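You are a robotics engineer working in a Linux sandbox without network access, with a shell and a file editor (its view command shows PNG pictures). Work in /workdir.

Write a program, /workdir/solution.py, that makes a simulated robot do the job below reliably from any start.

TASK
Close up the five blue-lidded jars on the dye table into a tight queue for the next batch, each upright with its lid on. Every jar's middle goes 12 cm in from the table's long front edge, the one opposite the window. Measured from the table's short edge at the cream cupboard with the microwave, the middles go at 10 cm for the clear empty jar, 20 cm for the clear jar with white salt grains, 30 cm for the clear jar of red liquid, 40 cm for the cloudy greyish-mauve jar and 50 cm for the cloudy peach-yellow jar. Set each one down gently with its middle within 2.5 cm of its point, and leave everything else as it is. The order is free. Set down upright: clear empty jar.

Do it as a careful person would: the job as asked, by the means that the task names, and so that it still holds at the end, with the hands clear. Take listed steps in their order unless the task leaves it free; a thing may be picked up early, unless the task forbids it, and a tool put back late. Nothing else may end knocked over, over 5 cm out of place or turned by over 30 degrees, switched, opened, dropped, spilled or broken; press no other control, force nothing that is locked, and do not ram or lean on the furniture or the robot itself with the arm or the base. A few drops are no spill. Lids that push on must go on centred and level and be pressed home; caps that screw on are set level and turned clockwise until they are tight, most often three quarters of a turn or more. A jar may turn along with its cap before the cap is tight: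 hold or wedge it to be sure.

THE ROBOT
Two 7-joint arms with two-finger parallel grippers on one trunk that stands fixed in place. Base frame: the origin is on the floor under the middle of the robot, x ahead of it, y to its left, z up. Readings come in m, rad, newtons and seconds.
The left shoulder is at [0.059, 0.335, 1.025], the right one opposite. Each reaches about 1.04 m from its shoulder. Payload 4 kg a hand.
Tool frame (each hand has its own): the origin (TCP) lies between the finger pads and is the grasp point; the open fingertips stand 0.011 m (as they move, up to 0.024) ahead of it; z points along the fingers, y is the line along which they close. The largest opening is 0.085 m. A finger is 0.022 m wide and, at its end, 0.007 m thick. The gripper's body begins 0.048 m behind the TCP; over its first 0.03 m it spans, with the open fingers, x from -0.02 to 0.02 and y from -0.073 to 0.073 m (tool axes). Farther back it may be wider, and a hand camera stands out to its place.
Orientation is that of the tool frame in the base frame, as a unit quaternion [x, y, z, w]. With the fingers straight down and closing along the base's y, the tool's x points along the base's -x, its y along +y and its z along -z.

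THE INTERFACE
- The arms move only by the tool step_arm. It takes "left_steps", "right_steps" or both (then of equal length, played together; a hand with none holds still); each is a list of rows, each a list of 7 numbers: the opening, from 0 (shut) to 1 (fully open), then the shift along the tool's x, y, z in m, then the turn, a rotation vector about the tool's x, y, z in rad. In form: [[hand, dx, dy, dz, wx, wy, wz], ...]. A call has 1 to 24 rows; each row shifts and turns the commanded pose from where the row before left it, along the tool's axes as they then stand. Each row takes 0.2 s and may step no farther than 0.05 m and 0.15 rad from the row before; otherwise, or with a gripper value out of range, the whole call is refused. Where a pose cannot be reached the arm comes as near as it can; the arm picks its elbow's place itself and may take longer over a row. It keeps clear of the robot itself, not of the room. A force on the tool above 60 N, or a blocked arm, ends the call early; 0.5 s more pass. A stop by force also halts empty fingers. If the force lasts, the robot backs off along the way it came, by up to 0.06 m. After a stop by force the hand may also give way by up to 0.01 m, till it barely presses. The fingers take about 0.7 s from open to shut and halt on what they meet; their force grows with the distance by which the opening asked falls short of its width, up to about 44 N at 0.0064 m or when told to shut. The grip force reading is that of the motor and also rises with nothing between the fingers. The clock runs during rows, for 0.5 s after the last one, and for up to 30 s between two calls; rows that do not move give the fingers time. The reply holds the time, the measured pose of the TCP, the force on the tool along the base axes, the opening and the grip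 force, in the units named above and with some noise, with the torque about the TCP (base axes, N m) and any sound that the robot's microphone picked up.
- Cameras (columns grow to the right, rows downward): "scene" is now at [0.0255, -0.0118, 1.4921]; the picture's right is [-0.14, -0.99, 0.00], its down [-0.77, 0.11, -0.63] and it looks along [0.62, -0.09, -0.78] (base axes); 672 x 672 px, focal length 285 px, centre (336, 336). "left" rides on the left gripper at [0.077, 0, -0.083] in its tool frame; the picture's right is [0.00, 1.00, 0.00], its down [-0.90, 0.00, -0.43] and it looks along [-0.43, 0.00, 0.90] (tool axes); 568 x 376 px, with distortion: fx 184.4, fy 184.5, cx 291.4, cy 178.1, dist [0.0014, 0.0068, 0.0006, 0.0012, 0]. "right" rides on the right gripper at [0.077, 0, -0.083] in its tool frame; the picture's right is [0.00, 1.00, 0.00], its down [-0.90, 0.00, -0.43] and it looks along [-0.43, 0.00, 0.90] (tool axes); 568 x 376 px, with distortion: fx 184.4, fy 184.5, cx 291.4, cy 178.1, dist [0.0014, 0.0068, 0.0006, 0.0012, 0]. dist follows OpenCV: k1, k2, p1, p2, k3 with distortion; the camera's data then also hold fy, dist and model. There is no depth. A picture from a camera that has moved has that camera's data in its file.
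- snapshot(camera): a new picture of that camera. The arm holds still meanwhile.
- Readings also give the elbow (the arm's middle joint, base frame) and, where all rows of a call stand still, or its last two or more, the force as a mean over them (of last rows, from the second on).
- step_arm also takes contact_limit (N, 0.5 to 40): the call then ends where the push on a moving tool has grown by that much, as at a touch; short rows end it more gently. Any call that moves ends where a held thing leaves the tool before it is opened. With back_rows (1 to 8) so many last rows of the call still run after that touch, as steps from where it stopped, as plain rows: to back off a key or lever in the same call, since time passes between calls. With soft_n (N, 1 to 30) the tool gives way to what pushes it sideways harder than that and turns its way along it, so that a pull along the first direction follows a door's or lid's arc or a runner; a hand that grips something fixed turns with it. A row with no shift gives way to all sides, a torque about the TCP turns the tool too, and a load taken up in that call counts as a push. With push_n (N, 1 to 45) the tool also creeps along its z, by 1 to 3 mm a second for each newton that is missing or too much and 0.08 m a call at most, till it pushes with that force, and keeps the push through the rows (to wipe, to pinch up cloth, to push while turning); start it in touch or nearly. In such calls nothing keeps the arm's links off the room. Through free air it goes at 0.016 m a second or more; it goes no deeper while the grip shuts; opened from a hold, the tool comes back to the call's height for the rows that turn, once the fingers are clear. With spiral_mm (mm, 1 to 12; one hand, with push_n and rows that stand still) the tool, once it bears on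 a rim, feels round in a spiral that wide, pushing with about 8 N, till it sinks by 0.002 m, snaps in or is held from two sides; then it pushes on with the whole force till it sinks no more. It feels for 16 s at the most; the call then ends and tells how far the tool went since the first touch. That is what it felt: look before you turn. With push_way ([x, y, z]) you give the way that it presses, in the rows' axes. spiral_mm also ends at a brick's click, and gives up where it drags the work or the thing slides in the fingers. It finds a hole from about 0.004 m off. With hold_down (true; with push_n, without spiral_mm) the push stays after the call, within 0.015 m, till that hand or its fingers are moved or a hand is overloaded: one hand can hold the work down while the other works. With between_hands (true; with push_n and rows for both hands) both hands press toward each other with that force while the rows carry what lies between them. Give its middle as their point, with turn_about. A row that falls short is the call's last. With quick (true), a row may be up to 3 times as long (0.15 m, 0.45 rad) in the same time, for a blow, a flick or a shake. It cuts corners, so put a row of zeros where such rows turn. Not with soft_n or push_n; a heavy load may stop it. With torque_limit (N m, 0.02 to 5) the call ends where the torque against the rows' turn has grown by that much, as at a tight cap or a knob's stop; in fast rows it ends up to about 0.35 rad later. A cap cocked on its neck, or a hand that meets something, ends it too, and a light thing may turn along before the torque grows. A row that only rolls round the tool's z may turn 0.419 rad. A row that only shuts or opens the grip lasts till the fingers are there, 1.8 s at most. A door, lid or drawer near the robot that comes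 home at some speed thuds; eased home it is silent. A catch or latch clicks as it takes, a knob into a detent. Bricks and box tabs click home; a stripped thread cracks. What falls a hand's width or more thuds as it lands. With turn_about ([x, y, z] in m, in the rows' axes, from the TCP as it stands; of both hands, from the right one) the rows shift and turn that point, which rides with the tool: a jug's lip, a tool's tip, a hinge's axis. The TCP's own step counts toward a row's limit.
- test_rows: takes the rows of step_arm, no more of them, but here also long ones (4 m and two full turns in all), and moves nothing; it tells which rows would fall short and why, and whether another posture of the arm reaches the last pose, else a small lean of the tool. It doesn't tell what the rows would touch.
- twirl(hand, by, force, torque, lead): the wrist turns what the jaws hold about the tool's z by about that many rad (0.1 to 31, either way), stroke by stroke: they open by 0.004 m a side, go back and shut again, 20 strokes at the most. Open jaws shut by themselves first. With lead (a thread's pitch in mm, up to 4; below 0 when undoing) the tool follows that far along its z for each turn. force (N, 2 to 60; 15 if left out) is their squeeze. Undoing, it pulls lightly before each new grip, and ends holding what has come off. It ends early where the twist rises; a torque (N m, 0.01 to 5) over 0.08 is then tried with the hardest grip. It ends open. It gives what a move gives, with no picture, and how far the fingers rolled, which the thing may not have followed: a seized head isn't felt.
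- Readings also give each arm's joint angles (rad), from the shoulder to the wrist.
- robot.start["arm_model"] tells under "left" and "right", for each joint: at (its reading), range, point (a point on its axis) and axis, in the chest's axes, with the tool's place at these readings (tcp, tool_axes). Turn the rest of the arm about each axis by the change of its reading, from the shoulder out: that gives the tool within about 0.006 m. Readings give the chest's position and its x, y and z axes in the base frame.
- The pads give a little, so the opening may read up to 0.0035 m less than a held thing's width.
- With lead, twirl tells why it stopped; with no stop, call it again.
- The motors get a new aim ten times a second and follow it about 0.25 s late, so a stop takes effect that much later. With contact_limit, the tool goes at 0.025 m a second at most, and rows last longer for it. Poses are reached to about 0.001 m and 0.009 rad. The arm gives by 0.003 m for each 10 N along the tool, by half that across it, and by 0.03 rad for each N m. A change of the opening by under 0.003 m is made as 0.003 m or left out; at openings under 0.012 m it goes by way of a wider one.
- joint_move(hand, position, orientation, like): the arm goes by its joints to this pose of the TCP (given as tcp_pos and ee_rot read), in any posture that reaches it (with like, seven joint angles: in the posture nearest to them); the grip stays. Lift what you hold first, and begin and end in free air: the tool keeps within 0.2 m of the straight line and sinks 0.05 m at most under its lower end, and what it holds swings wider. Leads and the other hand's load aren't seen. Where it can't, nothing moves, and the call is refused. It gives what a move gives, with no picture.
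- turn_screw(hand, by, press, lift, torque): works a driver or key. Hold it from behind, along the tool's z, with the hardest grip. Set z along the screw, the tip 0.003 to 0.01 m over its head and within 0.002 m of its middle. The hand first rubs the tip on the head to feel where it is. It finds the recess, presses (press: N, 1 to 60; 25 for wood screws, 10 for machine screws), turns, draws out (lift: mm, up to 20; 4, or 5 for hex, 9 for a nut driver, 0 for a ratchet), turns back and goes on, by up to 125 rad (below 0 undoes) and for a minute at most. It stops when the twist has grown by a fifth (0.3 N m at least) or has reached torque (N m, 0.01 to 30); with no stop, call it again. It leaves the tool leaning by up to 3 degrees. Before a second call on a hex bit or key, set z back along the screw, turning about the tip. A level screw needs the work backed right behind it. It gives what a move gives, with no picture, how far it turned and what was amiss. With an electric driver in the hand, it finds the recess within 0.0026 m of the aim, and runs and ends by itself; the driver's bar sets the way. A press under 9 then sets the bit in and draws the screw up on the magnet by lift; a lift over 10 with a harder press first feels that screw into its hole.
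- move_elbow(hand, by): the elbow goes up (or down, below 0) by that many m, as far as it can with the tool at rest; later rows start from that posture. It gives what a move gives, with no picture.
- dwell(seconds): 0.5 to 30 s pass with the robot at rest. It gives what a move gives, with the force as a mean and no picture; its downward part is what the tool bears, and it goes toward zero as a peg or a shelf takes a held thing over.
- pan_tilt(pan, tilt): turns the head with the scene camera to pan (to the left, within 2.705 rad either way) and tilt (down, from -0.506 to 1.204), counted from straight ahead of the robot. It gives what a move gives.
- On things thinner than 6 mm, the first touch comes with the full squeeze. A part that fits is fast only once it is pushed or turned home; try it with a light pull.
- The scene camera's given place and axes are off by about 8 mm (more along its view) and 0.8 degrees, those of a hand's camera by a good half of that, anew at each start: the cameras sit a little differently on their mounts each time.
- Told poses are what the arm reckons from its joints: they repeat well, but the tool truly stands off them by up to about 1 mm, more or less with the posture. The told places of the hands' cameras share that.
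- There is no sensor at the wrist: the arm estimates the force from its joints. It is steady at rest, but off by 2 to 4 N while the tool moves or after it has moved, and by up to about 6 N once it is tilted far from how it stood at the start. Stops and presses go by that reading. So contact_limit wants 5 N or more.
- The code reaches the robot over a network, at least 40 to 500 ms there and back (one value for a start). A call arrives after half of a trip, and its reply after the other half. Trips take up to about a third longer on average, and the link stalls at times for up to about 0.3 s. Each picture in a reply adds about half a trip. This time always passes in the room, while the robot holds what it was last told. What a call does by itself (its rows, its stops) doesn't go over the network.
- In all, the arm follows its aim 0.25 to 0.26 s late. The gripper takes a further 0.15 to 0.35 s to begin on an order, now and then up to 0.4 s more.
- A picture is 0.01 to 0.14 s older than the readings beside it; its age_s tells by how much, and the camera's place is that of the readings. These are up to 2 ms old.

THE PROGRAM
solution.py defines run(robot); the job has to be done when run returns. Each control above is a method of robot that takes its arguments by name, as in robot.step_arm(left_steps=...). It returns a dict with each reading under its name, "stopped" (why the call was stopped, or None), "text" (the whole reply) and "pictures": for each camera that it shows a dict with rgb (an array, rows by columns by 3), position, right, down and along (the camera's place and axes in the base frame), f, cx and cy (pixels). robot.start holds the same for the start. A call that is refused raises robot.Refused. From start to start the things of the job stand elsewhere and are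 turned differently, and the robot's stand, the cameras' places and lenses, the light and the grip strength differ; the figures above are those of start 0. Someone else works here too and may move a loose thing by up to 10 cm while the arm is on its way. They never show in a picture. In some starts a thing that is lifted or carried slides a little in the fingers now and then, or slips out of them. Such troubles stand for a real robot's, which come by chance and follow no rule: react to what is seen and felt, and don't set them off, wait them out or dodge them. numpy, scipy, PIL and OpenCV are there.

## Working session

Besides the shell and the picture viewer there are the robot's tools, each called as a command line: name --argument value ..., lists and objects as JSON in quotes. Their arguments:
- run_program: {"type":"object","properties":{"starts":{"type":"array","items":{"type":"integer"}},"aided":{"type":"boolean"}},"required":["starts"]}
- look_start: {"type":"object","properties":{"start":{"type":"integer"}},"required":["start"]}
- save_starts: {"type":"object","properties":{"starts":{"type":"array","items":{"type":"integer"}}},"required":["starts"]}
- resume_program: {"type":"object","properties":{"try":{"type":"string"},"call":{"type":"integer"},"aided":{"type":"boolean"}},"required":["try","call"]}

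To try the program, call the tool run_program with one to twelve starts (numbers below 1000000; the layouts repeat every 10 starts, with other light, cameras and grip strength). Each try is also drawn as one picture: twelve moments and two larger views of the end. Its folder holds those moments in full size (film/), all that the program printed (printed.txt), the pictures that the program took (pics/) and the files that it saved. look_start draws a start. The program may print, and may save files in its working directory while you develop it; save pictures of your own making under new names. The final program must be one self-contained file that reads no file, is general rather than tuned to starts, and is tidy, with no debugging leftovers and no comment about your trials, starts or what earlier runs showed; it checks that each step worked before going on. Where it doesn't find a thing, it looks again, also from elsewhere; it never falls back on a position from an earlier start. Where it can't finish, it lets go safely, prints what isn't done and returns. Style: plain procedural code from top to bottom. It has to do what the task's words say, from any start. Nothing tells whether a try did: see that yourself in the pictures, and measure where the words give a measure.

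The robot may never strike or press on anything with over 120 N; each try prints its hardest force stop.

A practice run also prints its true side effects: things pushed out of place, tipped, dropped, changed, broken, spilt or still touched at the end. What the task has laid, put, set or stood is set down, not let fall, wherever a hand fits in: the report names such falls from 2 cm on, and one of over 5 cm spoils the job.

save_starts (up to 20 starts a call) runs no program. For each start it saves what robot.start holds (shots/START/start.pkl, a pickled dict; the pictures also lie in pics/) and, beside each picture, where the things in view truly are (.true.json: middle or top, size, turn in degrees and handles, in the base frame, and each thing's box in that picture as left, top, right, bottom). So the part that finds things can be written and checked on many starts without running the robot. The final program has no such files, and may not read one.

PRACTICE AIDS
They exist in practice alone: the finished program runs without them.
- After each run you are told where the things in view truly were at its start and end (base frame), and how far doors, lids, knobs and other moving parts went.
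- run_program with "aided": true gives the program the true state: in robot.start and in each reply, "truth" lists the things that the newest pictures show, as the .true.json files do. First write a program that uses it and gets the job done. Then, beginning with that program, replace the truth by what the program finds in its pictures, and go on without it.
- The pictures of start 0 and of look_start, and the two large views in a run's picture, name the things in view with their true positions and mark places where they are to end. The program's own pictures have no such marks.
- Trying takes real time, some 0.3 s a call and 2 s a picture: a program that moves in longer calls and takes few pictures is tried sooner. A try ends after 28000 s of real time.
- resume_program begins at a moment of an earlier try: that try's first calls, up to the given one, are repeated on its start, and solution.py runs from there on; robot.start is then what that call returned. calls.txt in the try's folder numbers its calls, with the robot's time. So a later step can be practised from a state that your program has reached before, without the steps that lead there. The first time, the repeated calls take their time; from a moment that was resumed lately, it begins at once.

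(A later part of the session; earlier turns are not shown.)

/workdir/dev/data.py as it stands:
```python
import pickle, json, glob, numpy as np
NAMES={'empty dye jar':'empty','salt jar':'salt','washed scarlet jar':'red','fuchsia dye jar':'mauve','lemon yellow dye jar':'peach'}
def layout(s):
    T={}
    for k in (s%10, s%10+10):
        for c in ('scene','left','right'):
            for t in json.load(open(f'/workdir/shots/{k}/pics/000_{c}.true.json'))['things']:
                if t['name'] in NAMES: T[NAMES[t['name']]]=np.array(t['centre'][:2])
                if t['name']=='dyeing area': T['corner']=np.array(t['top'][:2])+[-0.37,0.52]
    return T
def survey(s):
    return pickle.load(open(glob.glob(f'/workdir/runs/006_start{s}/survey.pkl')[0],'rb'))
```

View /workdir/pics/a.png

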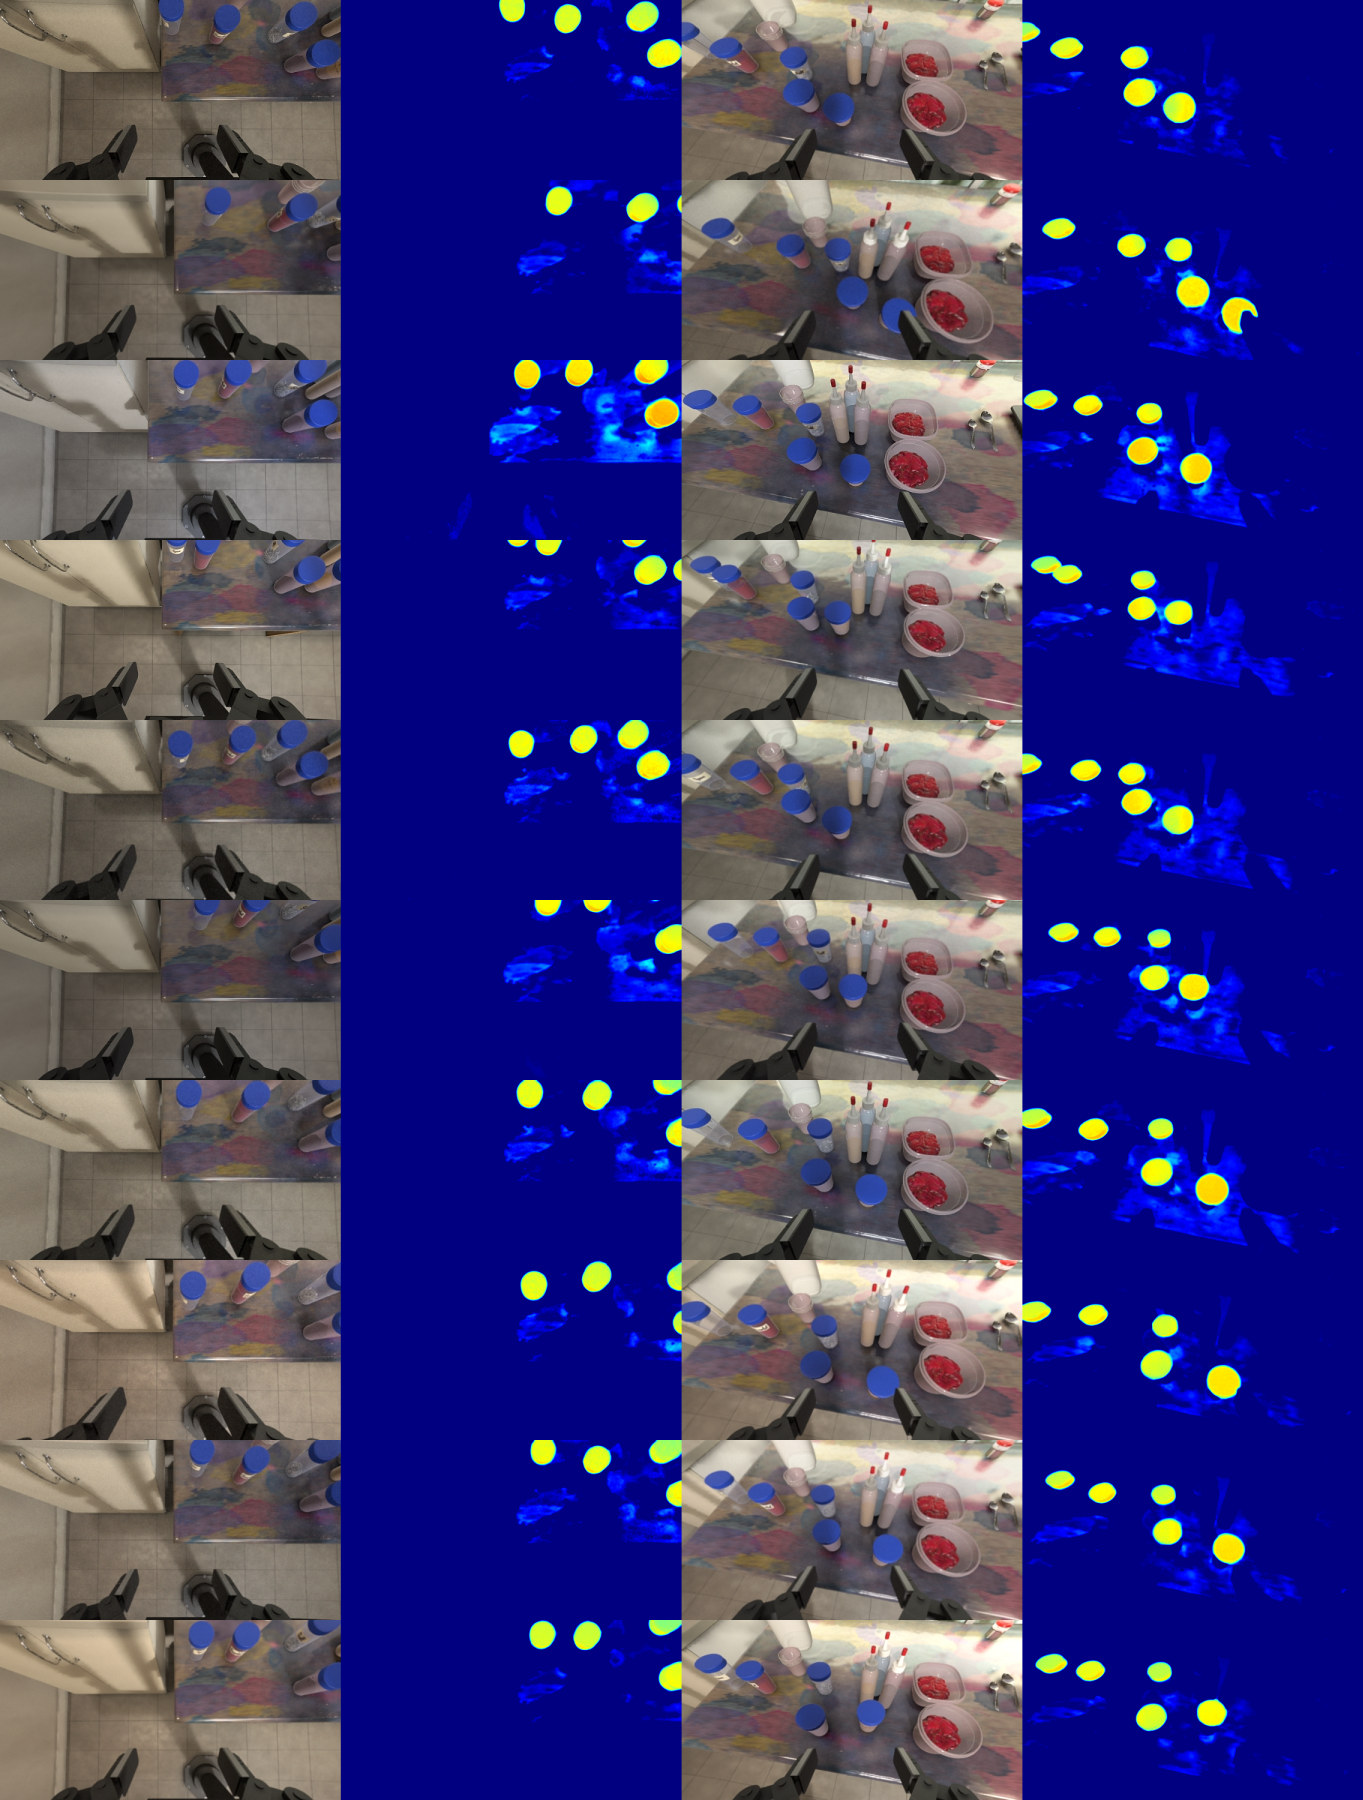

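```bash
cd /workdir; cat > dev/p_head.py <<'EOF'
"""Close up five blue-lidded jars into a queue along the dye table's front edge.

The hand cameras survey the table (edges, jars, contents, other things). Each jar is then
taken from the side by its body, under the lid, carried just above the table and set down.
"""
import itertools

import cv2
import numpy as np
from scipy import ndimage, sparse
from scipy.optimize import least_squares, linear_sum_assignment
from scipy.sparse.csgraph import dijkstra
from scipy.spatial.transform import Rotation

HANDS = ("left", "right")
QUEUE = {"empty": 0.10, "salt": 0.20, "red": 0.30, "mauve": 0.40, "peach": 0.50}
QUEUE_DEPTH = 0.12

JAR_HEIGHT = 0.095
FOOT_RADIUS = 0.027
NECK_RADIUS = 0.037
LID_RADIUS = 0.040
LID_HEIGHT = 0.014
EOF
cat > dev/p_cam.py <<'EOF'


# ---------------------------------------------------------------- cameras

# Where the hand's own fingers and palm stand in its camera's picture.
FINGERS_IN_PICTURE = np.array([
    (-10, 380), (-10, 335), (95, 250), (140, 240), (200, 188), (245, 188), (245, 245), (215, 288),
    (367, 288), (337, 245), (337, 188), (382, 188), (442, 240), (487, 250), (592, 335), (592, 380)])
BARE_PALM = (slice(330, 370), slice(250, 330))


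def make_view(camera, picture):
    """A picture with its camera, its colours balanced on the grey palm."""
    rgb = picture["rgb"].astype(np.float32)
    clear = np.ones(rgb.shape[:2], np.uint8)
    cv2.fillPoly(clear, [FINGERS_IN_PICTURE], 0)
    grey = rgb[BARE_PALM].mean((0, 1)) + 5
    rgb *= np.clip(grey.mean() / grey, 0.8, 1.25)
    smooth = cv2.GaussianBlur(rgb, (0, 0), 0.7)
    excess = smooth[..., 2] - smooth[..., :2].max(2)
    axes = np.column_stack([picture["right"], picture["down"], picture["along"]])
    return {
        "camera": camera, "rgb": rgb, "clear": clear.astype(np.float32),
        "excess": excess, "blue": excess / (smooth[..., 2] + 15),
        "position": np.array(picture["position"], float),
        "axes": Rotation.from_matrix(axes).as_matrix(),
        "focal": np.array([picture["f"], picture.get("fy", picture["f"])]),
        "centre": np.array([picture["cx"], picture["cy"]]),
        "dist": np.array(picture.get("dist", np.zeros(5)), float)}


def remounted(view, mount):
    """The view with its camera shifted and turned on the mount, in the camera's own axes."""
    return dict(view, position=view["position"] + view["axes"] @ mount[:3],
                axes=view["axes"] @ Rotation.from_rotvec(mount[3:]).as_matrix())


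def project(view, points):
    local = (np.asarray(points) - view["position"]) @ view["axes"]
    depth = np.maximum(local[..., 2], 1e-3)
    x, y = np.clip(local[..., 0] / depth, -3, 3), np.clip(local[..., 1] / depth, -3, 3)
    k1, k2, p1, p2, k3 = view["dist"]
    r2 = x * x + y * y
    radial = 1 + r2 * (k1 + r2 * (k2 + r2 * k3))
    bent = np.stack([x * radial + 2 * p1 * x * y + p2 * (r2 + 2 * x * x),
                     y * radial + 2 * p2 * x * y + p1 * (r2 + 2 * y * y)], -1)
    return bent * view["focal"] + view["centre"]


def sample(image, pixels):
    """Values of an image at a two-dimensional array of pixel positions; zero outside it."""
    return cv2.remap(image, pixels.astype(np.float32), None, cv2.INTER_LINEAR)


def level_grid(xs, ys, height):
    x, y = np.meshgrid(xs, ys, indexing="ij")
    return np.stack([x, y, np.full_like(x, height)], -1)


# ---------------------------------------------------------------- lids

LID_BLUE = 0.30


def lid_rim(view, top, reach):
    """Edge points of the lid whose top's middle is near `top`, searched within `reach` pixels.

    Returns, for each: its offset from the top's middle, its pixel and the edge's normal.
    """
    angle = np.linspace(0, 2 * np.pi, 60, endpoint=False)
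    outward = np.column_stack([np.cos(angle), np.sin(angle), np.zeros_like(angle)])
    offset = LID_RADIUS * outward
    facing = np.sum((view["position"] - top - offset) * outward, 1) > 0
    offset[facing, 2] = -LID_HEIGHT
    pixel = project(view, top + offset)
    tangent = project(view, top + offset + 1e-3 * np.cross([0, 0, 1], outward)) - pixel
    normal = tangent[:, ::-1] * [-1, 1] / (np.linalg.norm(tangent, axis=1, keepdims=True) + 1e-9)
    steps = np.arange(-reach - 3, reach + 3.1, 0.5)
    line = pixel[:, None] + steps[:, None] * normal[:, None]
    excess, blue = sample(view["excess"], line), sample(view["blue"], line)
    inside = sample(np.ones_like(view["clear"]), line) > 0.99
    fall = excess[:, 5:-7] - excess[:, 7:-5]
    fall *= (blue[:, :-12] > LID_BLUE) & (blue[:, 12:] < LID_BLUE) & inside[:, :-12] & inside[:, 12:]
    best = np.clip(fall.argmax(1), 2, fall.shape[1] - 3)[:, None] + np.arange(-2, 3)
    weight = np.maximum(np.take_along_axis(fall, best, 1), 0) + 1e-6
    shift = (steps[6:-6][best] * weight).sum(1) / weight.sum(1)
    found = fall.max(1) > 6
    return offset[found], (pixel + shift[:, None] * normal)[found], normal[found]


def rim_misfit(view, top, rim):
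    offset, pixel, normal = rim
    return np.sum((project(view, top + offset) - pixel) * normal, 1)


def fit_lid(view, top, free_height=False):
    """Fit a level lid to the picture. Returns its top's middle and its edge points, or None."""
    top = np.array(top, float)
    free = 3 if free_height else 2
    size = LID_RADIUS * view["focal"][0] / np.linalg.norm(top - view["position"])
    for reach in (0.35 * size, 0.15 * size, 2):
        rim = lid_rim(view, top, max(2, round(reach)))
        if len(rim[0]) < 20:
            return None
        top[:free] = least_squares(
            lambda p: rim_misfit(view, np.r_[p, top[free:]], rim), top[:free],
            loss="cauchy", f_scale=max(0.7, 0.15 * reach), x_scale=0.001).x
    good = np.abs(rim_misfit(view, top, rim)) < 1 + 0.04 * size
    if good.sum() < 27:
        return None
    return top, tuple(part[good] for part in rim)


def find_lids(view, level):
    """All lids in the picture whose tops lie at about this height."""
    step = 0.003
    x, y = view["position"][:2]
    xs, ys = np.arange(x - 0.4, x + 0.6, step), np.arange(y - 0.6, y + 0.6, step)
    grid = level_grid(xs, ys, level - LID_HEIGHT / 2)
    blue = sample(view["blue"], project(view, grid)) > LID_BLUE
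    blue &= np.linalg.norm(grid - view["position"], axis=2) < 4 * (view["position"][2] - level)
    room = cv2.distanceTransform(blue.astype(np.uint8), cv2.DIST_L2, 5) * step
    lids = []
    while room.max() > 0.55 * LID_RADIUS:
        peak = grid[np.unravel_index(room.argmax(), room.shape)]
        room[np.linalg.norm(grid - peak, axis=2) < 1.3 * LID_RADIUS] = 0
        lid = fit_lid(view, [peak[0], peak[1], level], free_height=True)
        if lid is None or abs(lid[0][2] - level) > 0.015 + 0.06 * (view["position"][2] - level):
            continue
        ray = lid[0] - view["position"]
        top = view["position"] + ray * (level - view["position"][2]) / ray[2]
        if all(np.linalg.norm(top - other["top"]) > 1.5 * LID_RADIUS for other in lids):
            lids.append({"top": top, "rim": lid[1]})
    return lids


def rough_lid_level(views):
    """Height of the lids, from the size of the whole blue discs in overhead pictures."""
    heights = []
    for view in views:
        blue = (view["blue"] > LID_BLUE).astype(np.uint8)
        for outline in cv2.findContours(blue, cv2.RETR_EXTERNAL, cv2.CHAIN_APPROX_NONE)[0]:
            if cv2.contourArea(outline) < 300:
                continue
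            middle, widths, _ = cv2.fitEllipse(outline)
            ray = view["axes"] @ np.r_[(middle - view["centre"]) / view["focal"], 1]
            guess = view["position"] + ray * 2 * LID_RADIUS * view["focal"][0] / (min(widths) + 1)
            lid = fit_lid(view, guess, free_height=True)
            if lid is not None and len(lid[1][0]) > 45:
                heights.append(lid[0][2])
    return np.median(heights) if heights else None


def group_sightings(views, level):
    """Sightings (index of the view, lid) grouped by lid, the most often seen first."""
    left = [(i, lid) for i, view in enumerate(views) for lid in find_lids(view, level)]
    groups = []
    while left:
        tops = np.array([lid["top"] for _, lid in left])
        near = np.linalg.norm(tops[:, None] - tops, axis=2) < 0.03
        members = near[near.sum(1).argmax()]
        groups.append([s for s, member in zip(left, members) if member])
        left = [s for s, member in zip(left, members) if not member]
    return [group for group in groups if len(group) >= 2]


def calibrate(views, groups, level):
    """Fit the lids' places, their height and both cameras' mounts to all sightings at once."""
    def misfit(p):
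        mounts = dict(zip(HANDS, p[:12].reshape(2, 6)))
        swell = dict(zip(HANDS, p[12:14]))
        moved = [remounted(view, mounts[view["camera"]]) for view in views]
        parts = [p[:12] / np.tile([0.004] * 3 + [0.008] * 3, 2), p[12:14] / 0.2]
        for group, place in zip(groups, p[15:].reshape(-1, 2)):
            for i, lid in group:
                error = rim_misfit(moved[i], np.r_[place, p[14]], lid["rim"])
                parts.append(error + swell[views[i]["camera"]])
        return np.concatenate(parts)

    places = [np.median([lid["top"][:2] for _, lid in group], 0) for group in groups]
    start = np.r_[np.zeros(14), level, np.ravel(places)]
    p = least_squares(misfit, start, loss="soft_l1", f_scale=0.7, x_scale="jac", max_nfev=30).x
    return dict(zip(HANDS, p[:12].reshape(2, 6))), p[14], p[15:].reshape(-1, 2)
EOF
cat > dev/t_lid.py <<'EOF'
import sys,time; sys.path.insert(0,'/workdir/dev')
from data import *
exec(open('dev/p_head.py').read()+open('dev/p_cam.py').read())
np.set_printoptions(precision=1,suppress=True,linewidth=200)
for s in range(20,30):
    t=time.time()
    S=survey(s); T=layout(s)
    views=[make_view(h,p) for h,p,_ in S if h!='scene']
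    lv=rough_lid_level(views[:6])
    G=group_sightings(views,lv)
    m,level,places=calibrate(views,G,lv)
    tr=np.array([T[k] for k in QUEUE])
    err=[(p-tr[np.linalg.norm(tr-p,axis=1).argmin()])*1000 for p in places]
    print(s,round(lv,4),round(level,4),[len(g) for g in G],'err',np.ravel(err),'t',round(time.time()-t,1))
    print('    ',m['left']*1000,m['right']*1000, [np.round(views[k]['rgb'][BARE_PALM].mean()) for k in (0,1,8,9)])
    pickle.dump((m,level,places),open(f'dev/cal{s}.pkl','wb'))
EOF
python3 dev/t_lid.py
```

```text
20 0.8995 0.895 [18, 18, 15, 15, 11] err [-0.1 -0.8  0.3 -0.7  0.  -0.7  0.1 -0.9 -0.1 -0.6] t 3.5
     [-2.2  4.3  1.7  2.4 -1.7 -1.3] [ 0.3 -0.2  6.6  2.1 -2.1 -2.3] [np.float32(38.0), np.float32(69.0), np.float32(46.0), np.float32(87.0)]
21 0.9004 0.8959 [18, 17, 15, 15, 11] err [-0.  -0.   0.  -0.   0.1 -0.6 -0.3  0.1 -0.2  0.1] t 3.7
     [ 0.7  2.4 -0.4 -6.6 -0.7 -1.3] [-0.7 -1.5  4.8  2.   6.3  1.3] [np.float32(40.0), np.float32(67.0), np.float32(41.0), np.float32(77.0)]
22 0.896 0.8952 [18, 18, 17, 15, 13] err [-0.7 -2.  -0.2 -2.  -0.5 -2.  -0.6 -2.1 -0.1 -2.1] t 4.7
     [ 3.7 -0.9  1.9  3.   0.5 -0.3] [ 2.2 -2.8  1.1  0.6 -8.7 -2.7] [np.float32(49.0), np.float32(54.0), np.float32(58.0), np.float32(72.0)]
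23 0.8931 0.8947 [18, 17, 12, 11, 8] err [-0.6 -1.4 -0.4 -1.6 -0.1 -1.3 -0.2 -1.6 -0.2 -1.1] t 3.9
     [-1.   4.3 -4.  -4.9  2.  -9.6] [  3.    1.7   4.5   3.8 -12.8  -5.4] [np.float32(44.0), np.float32(58.0), np.float32(45.0), np.float32(70.0)]
24 0.8962 0.8961 [18, 18, 17, 16, 12] err [-0.9  0.8 -0.5  1.4 -0.9  1.3 -0.3  0.6 -1.   1.1] t 4.0
     [-2.7  3.5 -1.   5.9  1.9 -2.7] [-5.1 -2.8  6.5  6.4  1.1  3.1] [np.float32(39.0), np.float32(98.0), np.float32(49.0), np.float32(121.0)]
25 0.9002 0.896 [18, 15, 12, 11, 9] err [ 0.1  0.4  0.1  0.5  0.1  0.4 -0.   0.3  0.4  0. ] t 3.6
     [ 3.3  1.4  2.9 -2.7 -2.7  2. ] [-1.1  4.7  1.8 -4.4 -0.9 -1.7] [np.float32(35.0), np.float32(48.0), np.float32(38.0), np.float32(47.0)]
26 0.9046 0.8946 [17, 16, 13, 13, 11] err [-0.1 -1.  -0.3 -0.9  0.1 -1.   0.4 -0.8 -0.4 -0.8] t 3.9
     [-2.8  5.6 10.2 -3.1  4.6 -4.1] [ 3.2  0.1  8.2 -5.8 -7.4  2.5] [np.float32(46.0), np.float32(68.0), np.float32(58.0), np.float32(86.0)]
27 0.8962 0.896 [17, 17, 16, 13, 11] err [ 0.8 -0.4  1.1 -1.1  0.5 -0.9  0.8 -0.2  0.3 -1.1] t 4.1
     [ 1.5  4.3 16.7  9.   3.2 -3.6] [ 4.6 -0.3 -1.9  3.6 -3.8  5.2] [np.float32(74.0), np.float32(50.0), np.float32(79.0), np.float32(58.0)]
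28 0.8896 0.8948 [18, 17, 17, 13, 11] err [ 0.3 -1.6 -0.4 -1.3 -0.4 -1.3 -0.3 -1.4 -0.8 -1.4] t 4.2
     [ 0.3 -3.1 -8.3 -3.7 -2.8 -1.6] [ 5.9  0.5 -9.  -5.2 -2.9  7. ] [np.float32(42.0), np.float32(52.0), np.float32(50.0), np.float32(50.0)]
29 0.8931 0.8943 [17, 17, 17, 14, 13] err [-1.8  0.2 -1.2  0.4 -1.2  0.6 -1.4  0.7 -1.9 -0.2] t 4.1
     [-3.1  2.5  2.   3.7 -1.2  3.3] [ 1.8 -0.6 -3.9 -1.5  0.3  7.8] [np.float32(46.0), np.float32(58.0), np.float32(55.0), np.float32(54.0)]
```

```bash
cd /workdir; cat > dev/load.py <<'EOF'
import sys,time; sys.path.insert(0,'/workdir/dev')
from data import *
exec(open('/workdir/dev/p_head.py').read()+open('/workdir/dev/p_cam.py').read())
np.set_printoptions(precision=3,suppress=True,linewidth=200)
def load(s):
    m,level,places=pickle.load(open(f'/workdir/dev/cal{s}.pkl','rb'))
    views=[remounted(make_view(h,p),m[h]) for h,p,_ in survey(s) if h!='scene']
    return views,level,places,layout(s)
EOF
cat > dev/t_ortho.py <<'EOF'
exec(open('/workdir/dev/load.py').read())
out=[]
for s in (21,23,27):
    views,level,places,T=load(s)
    xs=np.arange(1.15,0.38,-0.002); ys=np.arange(0.6,-0.75,-0.002)
    g=level_grid(xs,ys,level-JAR_HEIGHT)
    W=[]
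    for v in views:
        px=project(v,g); im=sample(v['rgb'],px); ok=sample(v['clear'],px)>0.99
        im[~ok]=np.nan; W.append(im)
    W=np.array(W)
    med=np.nan_to_num(np.nanmedian(W,0)); 
    m6=np.nan_to_num(np.nanmean(W[:6],0))
    for im in (m6,):
        c=T['corner']; cv2.circle(im,(int(round((0.6-c[1])/0.002)),int(round((1.15-c[0])/0.002))),2,(0,255,0),1)
    out.append(np.hstack([med,m6]))
cv2.imwrite('pics/a.png',np.clip(np.vstack(out)*1.3,0,255).astype(np.uint8)[...,::-1])
EOF
python3 dev/t_ortho.py 2>&1 | grep -v -i warn
```

```text
  m6=np.nan_to_num(np.nanmean(W[:6],0))
```

View /workdir/pics/a.png

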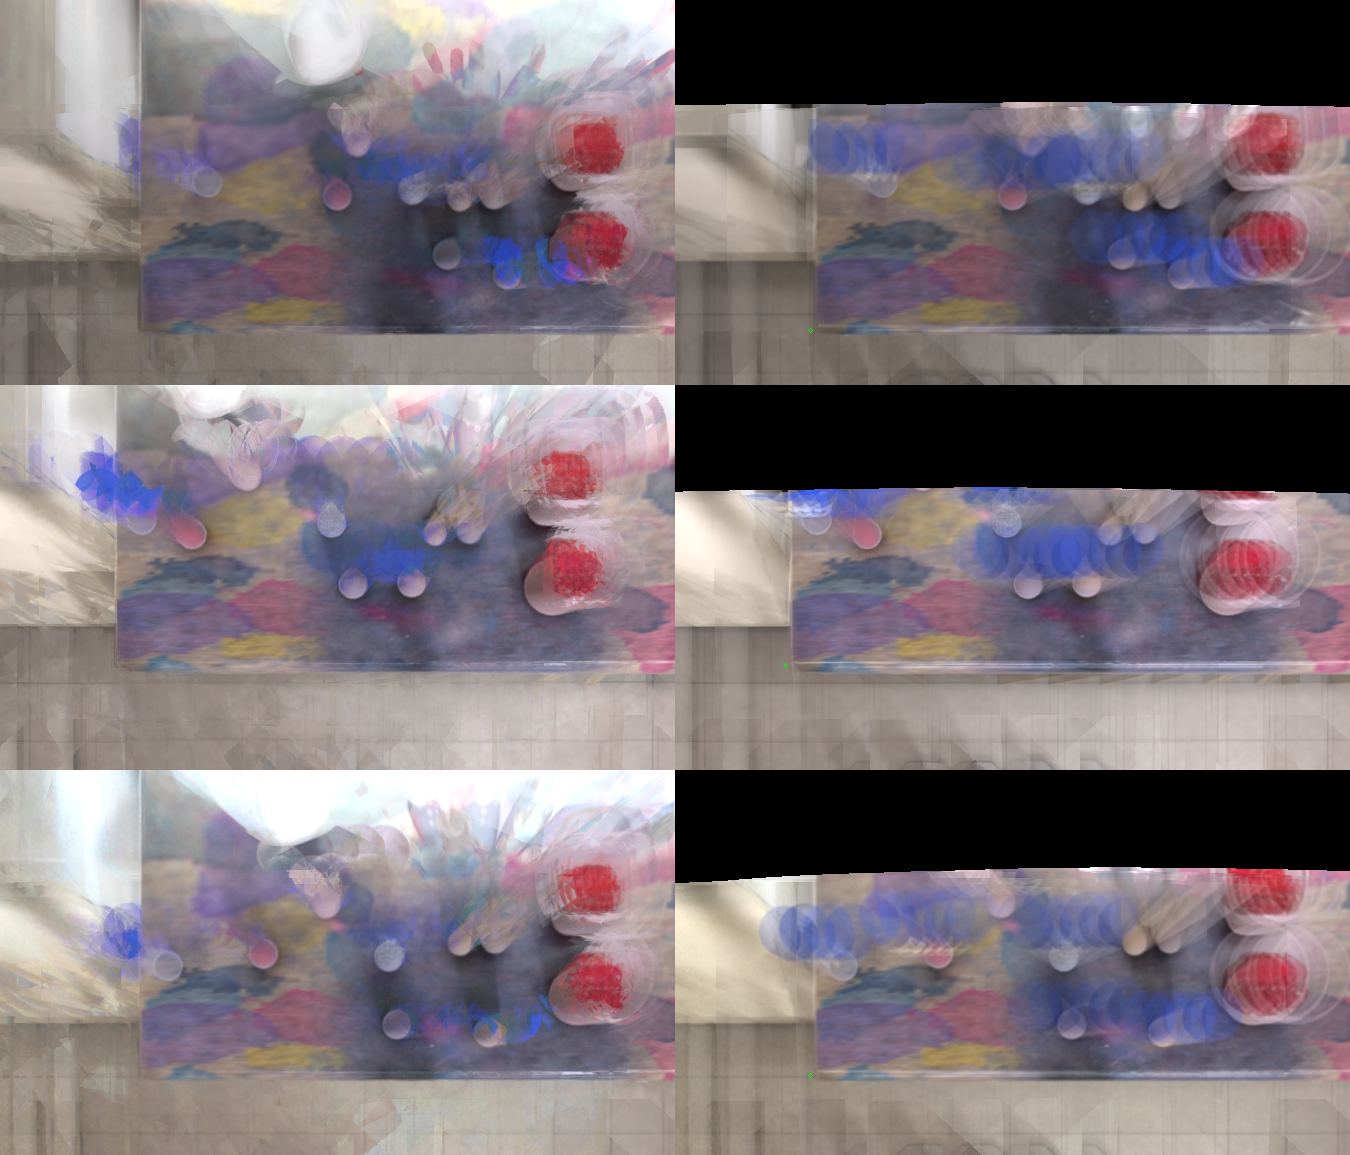

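```bash
cd /workdir; cat > dev/t_edge0.py <<'EOF'
exec(open('/workdir/dev/load.py').read())
out=[]
for s in (21,20,23):
    views,level,places,T=load(s)
    c=T['corner']; row=[]
    for k in (0,2,4,1,8,14):
        v=views[k]
        xs=c[0]+np.arange(0.08,-0.04,-0.0005); ys=c[1]+np.arange(0.04,-0.08,-0.0005)
        g=level_grid(xs,ys,0.8)
        im=cv2.remap(v['rgb'],project(v,g).astype(np.float32),None,cv2.INTER_CUBIC)*1.5
        cv2.line(im,(80,0),(80,20),(0,255,0)); cv2.line(im,(220,160),(240,160),(0,255,0)); cv2.circle(im,(80,160),2,(0,255,0))
        cv2.putText(im,str(np.round(v['position'][:2]-c,2)),(2,232),0,0.45,(255,255,0))
        row.append(im)
    out.append(np.hstack(row))
cv2.imwrite('pics/a.png',np.clip(np.vstack(out),0,255).astype(np.uint8)[...,::-1])
EOF
python3 dev/t_edge0.py
```

```text
(no output)
```

View /workdir/pics/a.png

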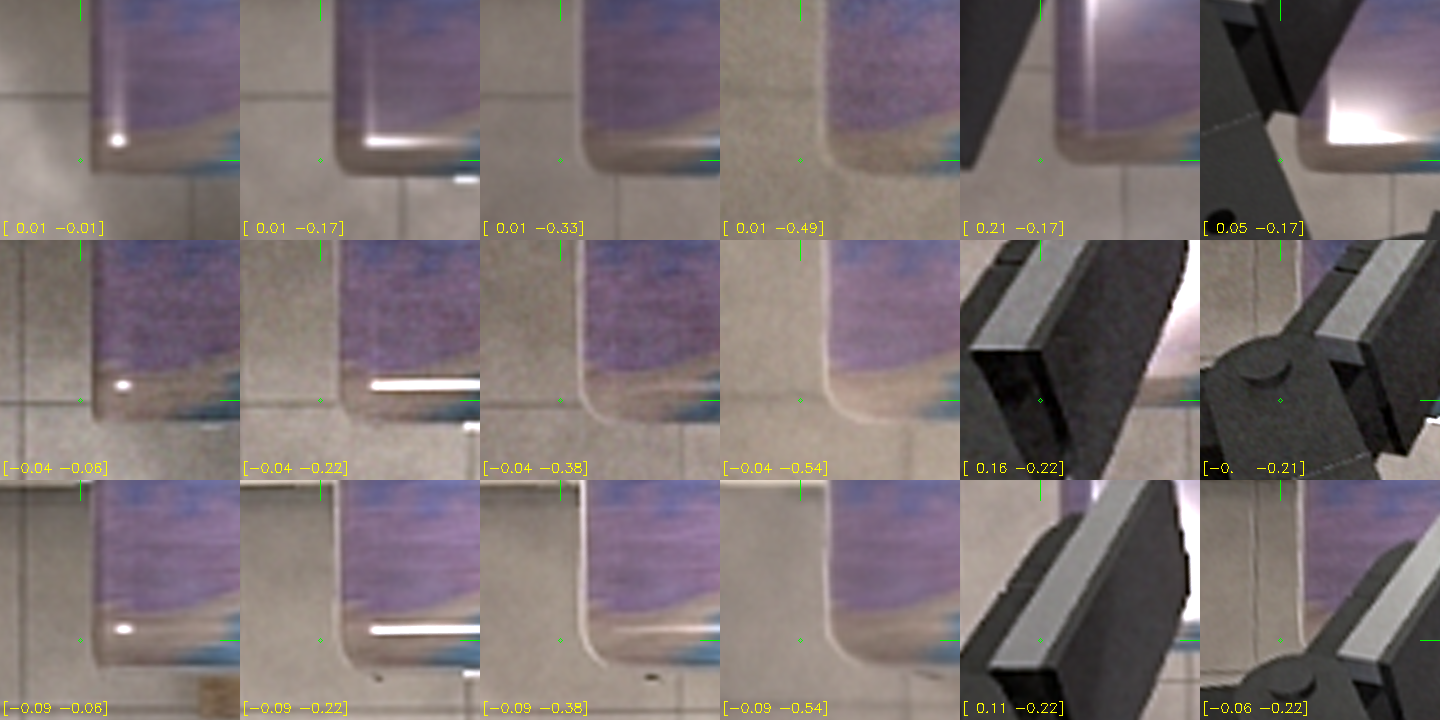

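look_start --start 1

```text
time: 0.0
left_tcp_pos: [0.3352, 0.5436, 1.0799]
left_ee_rot: [0.001, 1.0, 0.001, 0.001]
left_ft_force: [0.0, 0.0, 0.0]
left_moment: [0.0, 0.0, 0.0]
left_gripper_width: 0.0853
left_finger_force: 0.1
left_joint angles: [-0.539, 0.087, 0.138, 1.658, -0.012, 1.395, -2.461]
left_elbow: [0.09, 0.354, 1.444]
right_tcp_pos: [0.4777, -0.259, 1.0615]
right_ee_rot: [0.001, 1.0, 0.0, 0.0]
right_ft_force: [0.0, 0.0, 0.0]
right_moment: [0.0, 0.0, 0.0]
right_gripper_width: 0.0853
right_finger_force: 0.1
right_joint angles: [-0.604, 0.597, -1.349, 1.454, 0.581, 1.543, 2.423]
right_elbow: [0.2449, -0.4701, 1.3761]
chest position: [-0.0001, -0.0002, 1.0248]
chest axes: [[1.0, -0.0002, 0.0], [0.0002, 1.0, 0.0], [0.0, 0.0, 1.0]]
head pan, tilt: [-0.284, 0.829]
pictures: runs/007_start1/pics/000_scene.png, runs/007_start1/pics/000_right.png, runs/007_start1/pics/000_left.png
```

View /workdir/runs/007_start1/pics/000_right.png

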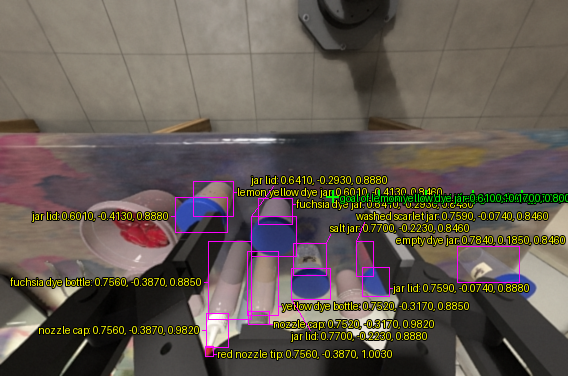

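```bash
cd /workdir; cat > dev/p_table.py <<'EOF'


# ---------------------------------------------------------------- the table

def mosaic(views, grid):
    """The median colour over all views at each point of a grid; NaN where too few see it."""
    layers = []
    for view in views:
        pixels = project(view, grid)
        layers.append(np.where(sample(view["clear"], pixels)[..., None] > 0.99,
                               sample(view["rgb"], pixels), np.nan))
    layers = np.sort(layers, axis=0)
    count = np.isfinite(layers).sum(0)
    middle = np.take_along_axis(layers, count[None] // 2, 0)[0]
    return np.where(count >= 2, middle, np.nan)


def hue_step(hue, axis):
    """How much the hue changes across each row (axis 0) or column (axis 1), on average along it."""
    step = np.linalg.norm(np.roll(hue, 2, axis) - np.roll(hue, -2, axis), axis=2)
    seen = np.isfinite(step)
    score = np.minimum(np.nan_to_num(step), 0.25).sum(1 - axis) / np.maximum(seen.sum(1 - axis), 80)
    score[:3] = score[-3:] = 0
    return ndimage.gaussian_filter1d(score, 1)


def find_table(views, height):
    """The stained table's front left corner and its axes (inward, leftward), or None."""
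    cell = 0.002
    xs, ys = np.arange(0.3, 1.1, cell), np.arange(-0.6, 0.65, cell)
    rounded_rim = 0.012
    colour = np.log(mosaic(views, level_grid(xs, ys, height - rounded_rim)) + 10).astype(np.float32)
    hue = cv2.GaussianBlur(colour - colour.mean(2, keepdims=True), (0, 0), 0.8)
    middle = np.array([xs.mean(), ys.mean()])
    offsets = level_grid(xs, ys, 0)[..., :2] - middle

    def turned(angle):
        axes = np.array([[np.cos(angle), np.sin(angle)], [-np.sin(angle), np.cos(angle)]])
        index = (offsets @ axes + middle - [xs[0], ys[0]]) / cell
        return axes, cv2.remap(hue, index[..., ::-1].astype(np.float32), None, cv2.INTER_LINEAR,
                               borderValue=(np.nan,) * 3)

    angle = 0.0
    for span in (20, 2):
        angles = angle + np.radians(np.linspace(-span, span, 21))
        angle = angles[np.argmax([hue_step(turned(a)[1], 0).max() for a in angles])]
    axes, square = turned(angle)
    front = hue_step(square, 0)
    row = front.argmax()
    side = hue_step(square[row + 5:row + 150], 1)
    column = side.argmax()
    DEBUG(front, side)
    if min(front[row], side[column]) < 0.06:
        return None
    return {"corner": middle + offsets[row, column] @ axes, "axes": axes, "height": height}


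def on_table(table, inward, along):
    """The place so far in from the front edge and so far from the edge at the cupboard."""
    return table["corner"] + np.array([inward, -along]) @ table["axes"]
EOF
cat > dev/t_edge.py <<'EOF'
exec(open('/workdir/dev/load.py').read())
exec(open('/workdir/dev/p_table.py').read())
def DEBUG(f,s):
    for a in (f,s):
        i=a.argmax(); b=a.copy(); b[max(0,i-6):i+7]=0
        print('  peak %.3f second %.3f at %d;'%(a[i],b.max(),(b.argmax()-i)*2),end='')
for s in range(20,30):
    views,level,places,T=load(s)
    t=time.time()
    tb=find_table(views,level-JAR_HEIGHT)
    print(s,(tb['corner']-T['corner'])*1000,np.degrees(tb['axes'][0,1]).round(2),round(time.time()-t,1))
EOF
python3 dev/t_edge.py
```

```text
  peak 0.077 second 0.055 at 184;  peak 0.075 second 0.074 at -344;20 [  -8. -626.] 0.0 2.0
  peak 0.075 second 0.052 at -28;  peak 0.077 second 0.065 at 232;21 [ 175.615 -926.734] 10.54 1.6
  peak 0.086 second 0.061 at 328;  peak 0.078 second 0.073 at 126;22 [  -8. -836.] 0.0 1.5
  peak 0.080 second 0.063 at 372;  peak 0.072 second 0.067 at -58;23 [ -10. -580.] 0.0 1.7
  peak 0.076 second 0.061 at 228;  peak 0.087 second 0.074 at -354;24 [  -8. -616.] 0.0 1.7
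  peak 0.077 second 0.060 at 418;  peak 0.068 second 0.066 at -228;25 [  -8. -640.] 0.0 1.6
  peak 0.080 second 0.057 at 184;  peak 0.079 second 0.073 at 18;26 [  -8. -866.] 0.0 1.5
  peak 0.076 second 0.056 at 116;  peak 0.096 second 0.077 at -826;27 [-8.  0.] 0.0 1.7
  peak 0.071 second 0.058 at 158;  peak 0.086 second 0.081 at -136;28 [  -8. -706.] 0.0 1.5
  peak 0.070 second 0.055 at 322;  peak 0.073 second 0.071 at 636;29 [ -10. -636.] 0.0 1.5
```

```bash
cd /workdir; cat > dev/t_edge1.py <<'EOF'
exec(open('/workdir/dev/load.py').read())
exec(open('/workdir/dev/p_table.py').read())
out=[]
for s in range(20,30):
    views,level,places,T=load(s)
    cell=0.003
    xs, ys = np.arange(1.1, 0.3, -cell), np.arange(0.65, -0.6, -cell)
    colour = np.log(mosaic(views, level_grid(xs, ys, 0.788)) + 10).astype(np.float32)
    hue = cv2.GaussianBlur(colour - colour.mean(2, keepdims=True), (0, 0), 0.8)
    fl=np.nanmedian(hue[-30:].reshape(-1,3),0); print(fl)
    st=np.nan_to_num(np.linalg.norm(hue-fl,axis=2))
    out.append(cv2.applyColorMap(np.clip(st/0.25*255,0,255).astype(np.uint8),cv2.COLORMAP_JET))
out+= [out[0]*0]*2
cv2.imwrite('pics/a.png',np.vstack([np.hstack(out[i:i+3]) for i in range(0,12,3)]))
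EOF
python3 dev/t_edge1.py
```

```text
[ 0.048 -0.009 -0.038]
[ 0.048 -0.008 -0.039]
[ 0.024 -0.011 -0.013]
[ 0.044 -0.011 -0.035]
[ 0.043 -0.001 -0.036]
[ 0.039 -0.013 -0.028]
[ 0.029 -0.006 -0.023]
[ 0.063 -0.007 -0.066]
[ 0.054 -0.008 -0.05 ]
[ 0.061 -0.012 -0.054]
```

View /workdir/pics/a.png

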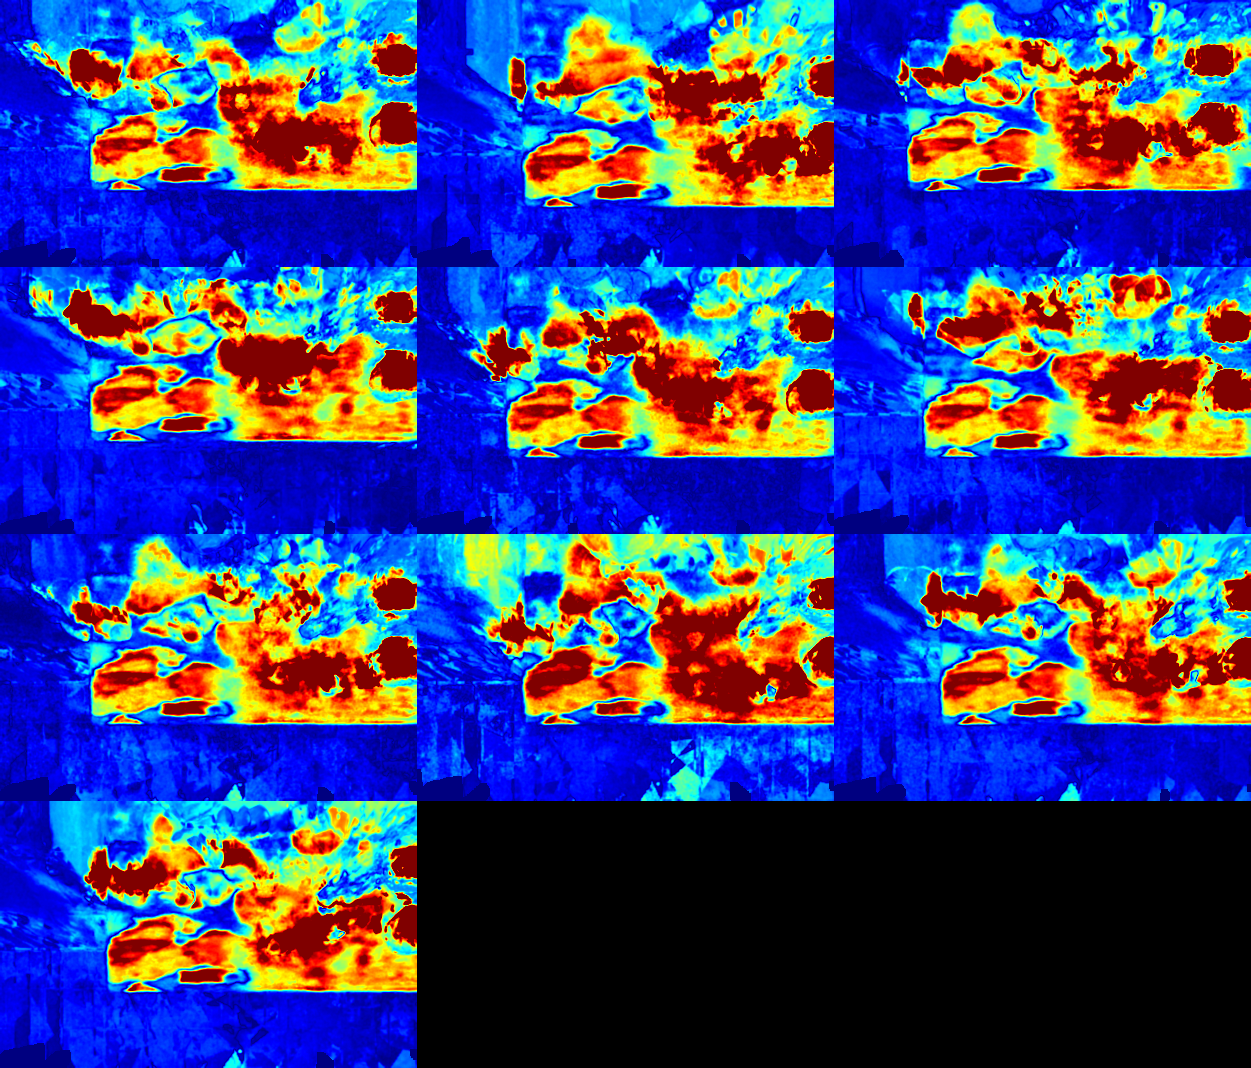

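```bash
cd /workdir; cat > dev/p_table.py <<'EOF'


# ---------------------------------------------------------------- the table

def mosaic(views, grid):
    """The median colour over all views at each point of a grid, lids left out; NaN if unseen."""
    layers = []
    for view in views:
        pixels = project(view, grid)
        seen = (sample(view["clear"], pixels) > 0.99) & (sample(view["blue"], pixels) < LID_BLUE)
        layers.append(np.where(seen[..., None], sample(view["rgb"], pixels), np.nan))
    layers = np.sort(layers, axis=0)
    count = np.isfinite(layers).sum(0)
    return np.take_along_axis(layers, count[None] // 2, 0)[0]


def rise(profile):
    """How much a profile steps up at each place, both sharply and for good."""
    score = np.zeros(len(profile))
    for width in (3, 15):
        score += ndimage.correlate1d(profile, np.sign(np.arange(-width, width + 1)) / width) / 2
    return score


def find_table(views, height):
    """The front left corner and the axes (inward, leftward) of the table, or None.

    The table is told from the floor before it by its dye stains.
    """
    cell, rounded_rim = 0.002, 0.012
    xs, ys = np.arange(0.3, 0.95, cell), np.arange(-0.55, 0.65, cell)
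    colour = np.log(mosaic(views, level_grid(xs, ys, height - rounded_rim)) + 10)
    hue = colour - colour.mean(2, keepdims=True)
    floor = np.nanmedian(hue[:45].reshape(-1, 3), 0)
    stain = np.clip((np.nan_to_num(np.linalg.norm(hue - floor, axis=2)) - 0.04) / 0.12, 0, 1)
    middle = np.array([xs.mean(), ys.mean()])
    offsets = level_grid(xs, ys, 0)[..., :2] - middle

    def squared(angle):
        axes = np.array([[np.cos(angle), np.sin(angle)], [-np.sin(angle), np.cos(angle)]])
        return axes, sample(stain, ((offsets @ axes + middle - [xs[0], ys[0]]) / cell)[..., ::-1])

    angle = 0.0
    for span in (20, 2):
        angles = angle + np.radians(np.linspace(-span, span, 21))
        angle = angles[np.argmax([rise(squared(a)[1].mean(1)).max() for a in angles])]
    axes, square = squared(angle)
    front = rise(square.mean(1))
    row = front.argmax()
    side = -rise(square[row + 10:row + 85].mean(0))
    column = side.argmax()
    DEBUG(front, side)
    if front[row] < 0.2 or side[column] < 0.3:
        return None
    return {"corner": middle + offsets[row, column] @ axes, "axes": axes, "height": height}


def on_table(table, inward, along):
    """The place so far in from the front edge and so far from the edge at the cupboard."""
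    return table["corner"] + np.array([inward, -along]) @ table["axes"]
EOF
sed -i 's/b\[max(0,i-6):i+7\]=0/b[max(0,i-12):i+13]=0/' dev/t_edge.py; python3 dev/t_edge.py
cat > dev/t_st.py <<'EOF'
exec(open('/workdir/dev/load.py').read())
exec(open('/workdir/dev/p_table.py').read())
def sweep(views,height):
    cell=0.002
    xs,ys=np.arange(0.45,1.1,cell),np.arange(-0.72,0.56,cell)
    zs=height+np.arange(0,0.245,0.008)
    vol=[]
    F=[]
    for v in views:
        L=np.log(v['rgb']+10)
        f=cv2.GaussianBlur(L,(0,0),0.9)-cv2.GaussianBlur(L,(0,0),3.0)
        F.append(np.dstack([f,v['clear']]).astype(np.float32))
    for z in zs:
        g=level_grid(xs,ys,z)
        gc=g[::5,::5]
        S=0;Q=0;N=0
        for v,f in zip(views,F):
            w=sample(f,project(v,g))
            ok=(w[...,3]>0.99).astype(np.float32)
            a=w[...,:3]*ok[...,None]
            e=cv2.GaussianBlur((a*a).sum(2),(0,0),2.0)
            a=a/np.sqrt(e+0.03**2)[...,None]
            S=S+a; Q=Q+(a*a).sum(2); N=N+ok
        sc=cv2.GaussianBlur(((S*S).sum(2)-Q)/np.maximum(N*(N-1),20),(0,0),2.0)
        vol.append(sc)
    return xs,ys,zs,np.array(vol)
out=[]
for s in (21,23,27):
    views,level,places,T=load(s)
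    t=time.time()
    xs,ys,zs,vol=sweep(views,level-JAR_HEIGHT)
    print(time.time()-t)
    np.savez(f'/tmp/vol{s}.npz',xs=xs,ys=ys,zs=zs,vol=vol)
    sc=vol[3:].max(0); h=zs[3:][vol[3:].argmax(0)]-zs[0]
    a=cv2.applyColorMap(np.clip(sc/0.6*255,0,255).astype(np.uint8),cv2.COLORMAP_JET)
    b=cv2.applyColorMap(np.clip(h/0.24*255,0,255).astype(np.uint8),cv2.COLORMAP_JET); b[sc<0.17]=0
    out.append(np.hstack([a[::-1,::-1],b[::-1,::-1]]))
cv2.imwrite('pics/a.png',np.vstack(out))
EOF
python3 dev/t_st.py
```

```text
  peak 0.483 second 0.195 at 26;  peak 0.564 second 0.232 at -426;20 [-8. -4.] 0.0 1.0
  peak 0.424 second 0.157 at 26;  peak 0.633 second 0.212 at -432;21 [-6. -4.] 0.0 1.1
  peak 0.517 second 0.169 at 26;  peak 0.680 second 0.200 at -438;22 [-8. -2.] 0.0 1.1
  peak 0.473 second 0.152 at 28;  peak 0.627 second 0.220 at -426;23 [-10.  -2.] 0.0 0.9
  peak 0.478 second 0.194 at 26;  peak 0.631 second 0.224 at -426;24 [-8. -2.] 0.0 0.9
  peak 0.478 second 0.183 at 26;  peak 0.595 second 0.199 at -430;25 [-8. -4.] 0.0 0.9
  peak 0.485 second 0.173 at 26;  peak 0.622 second 0.191 at -426;26 [-8. -4.] 0.0 1.2
  peak 0.415 second 0.166 at 26;  peak 0.664 second 0.209 at -422;27 [-8. -2.] 0.0 1.0
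  peak 0.425 second 0.168 at 26;  peak 0.677 second 0.231 at -434;28 [-8. -2.] 0.0 0.9
  peak 0.438 second 0.173 at 26;  peak 0.689 second 0.201 at -428;29 [-10.  -2.] 0.0 1.1
26.874680042266846
23.269270658493042
25.475812673568726
```

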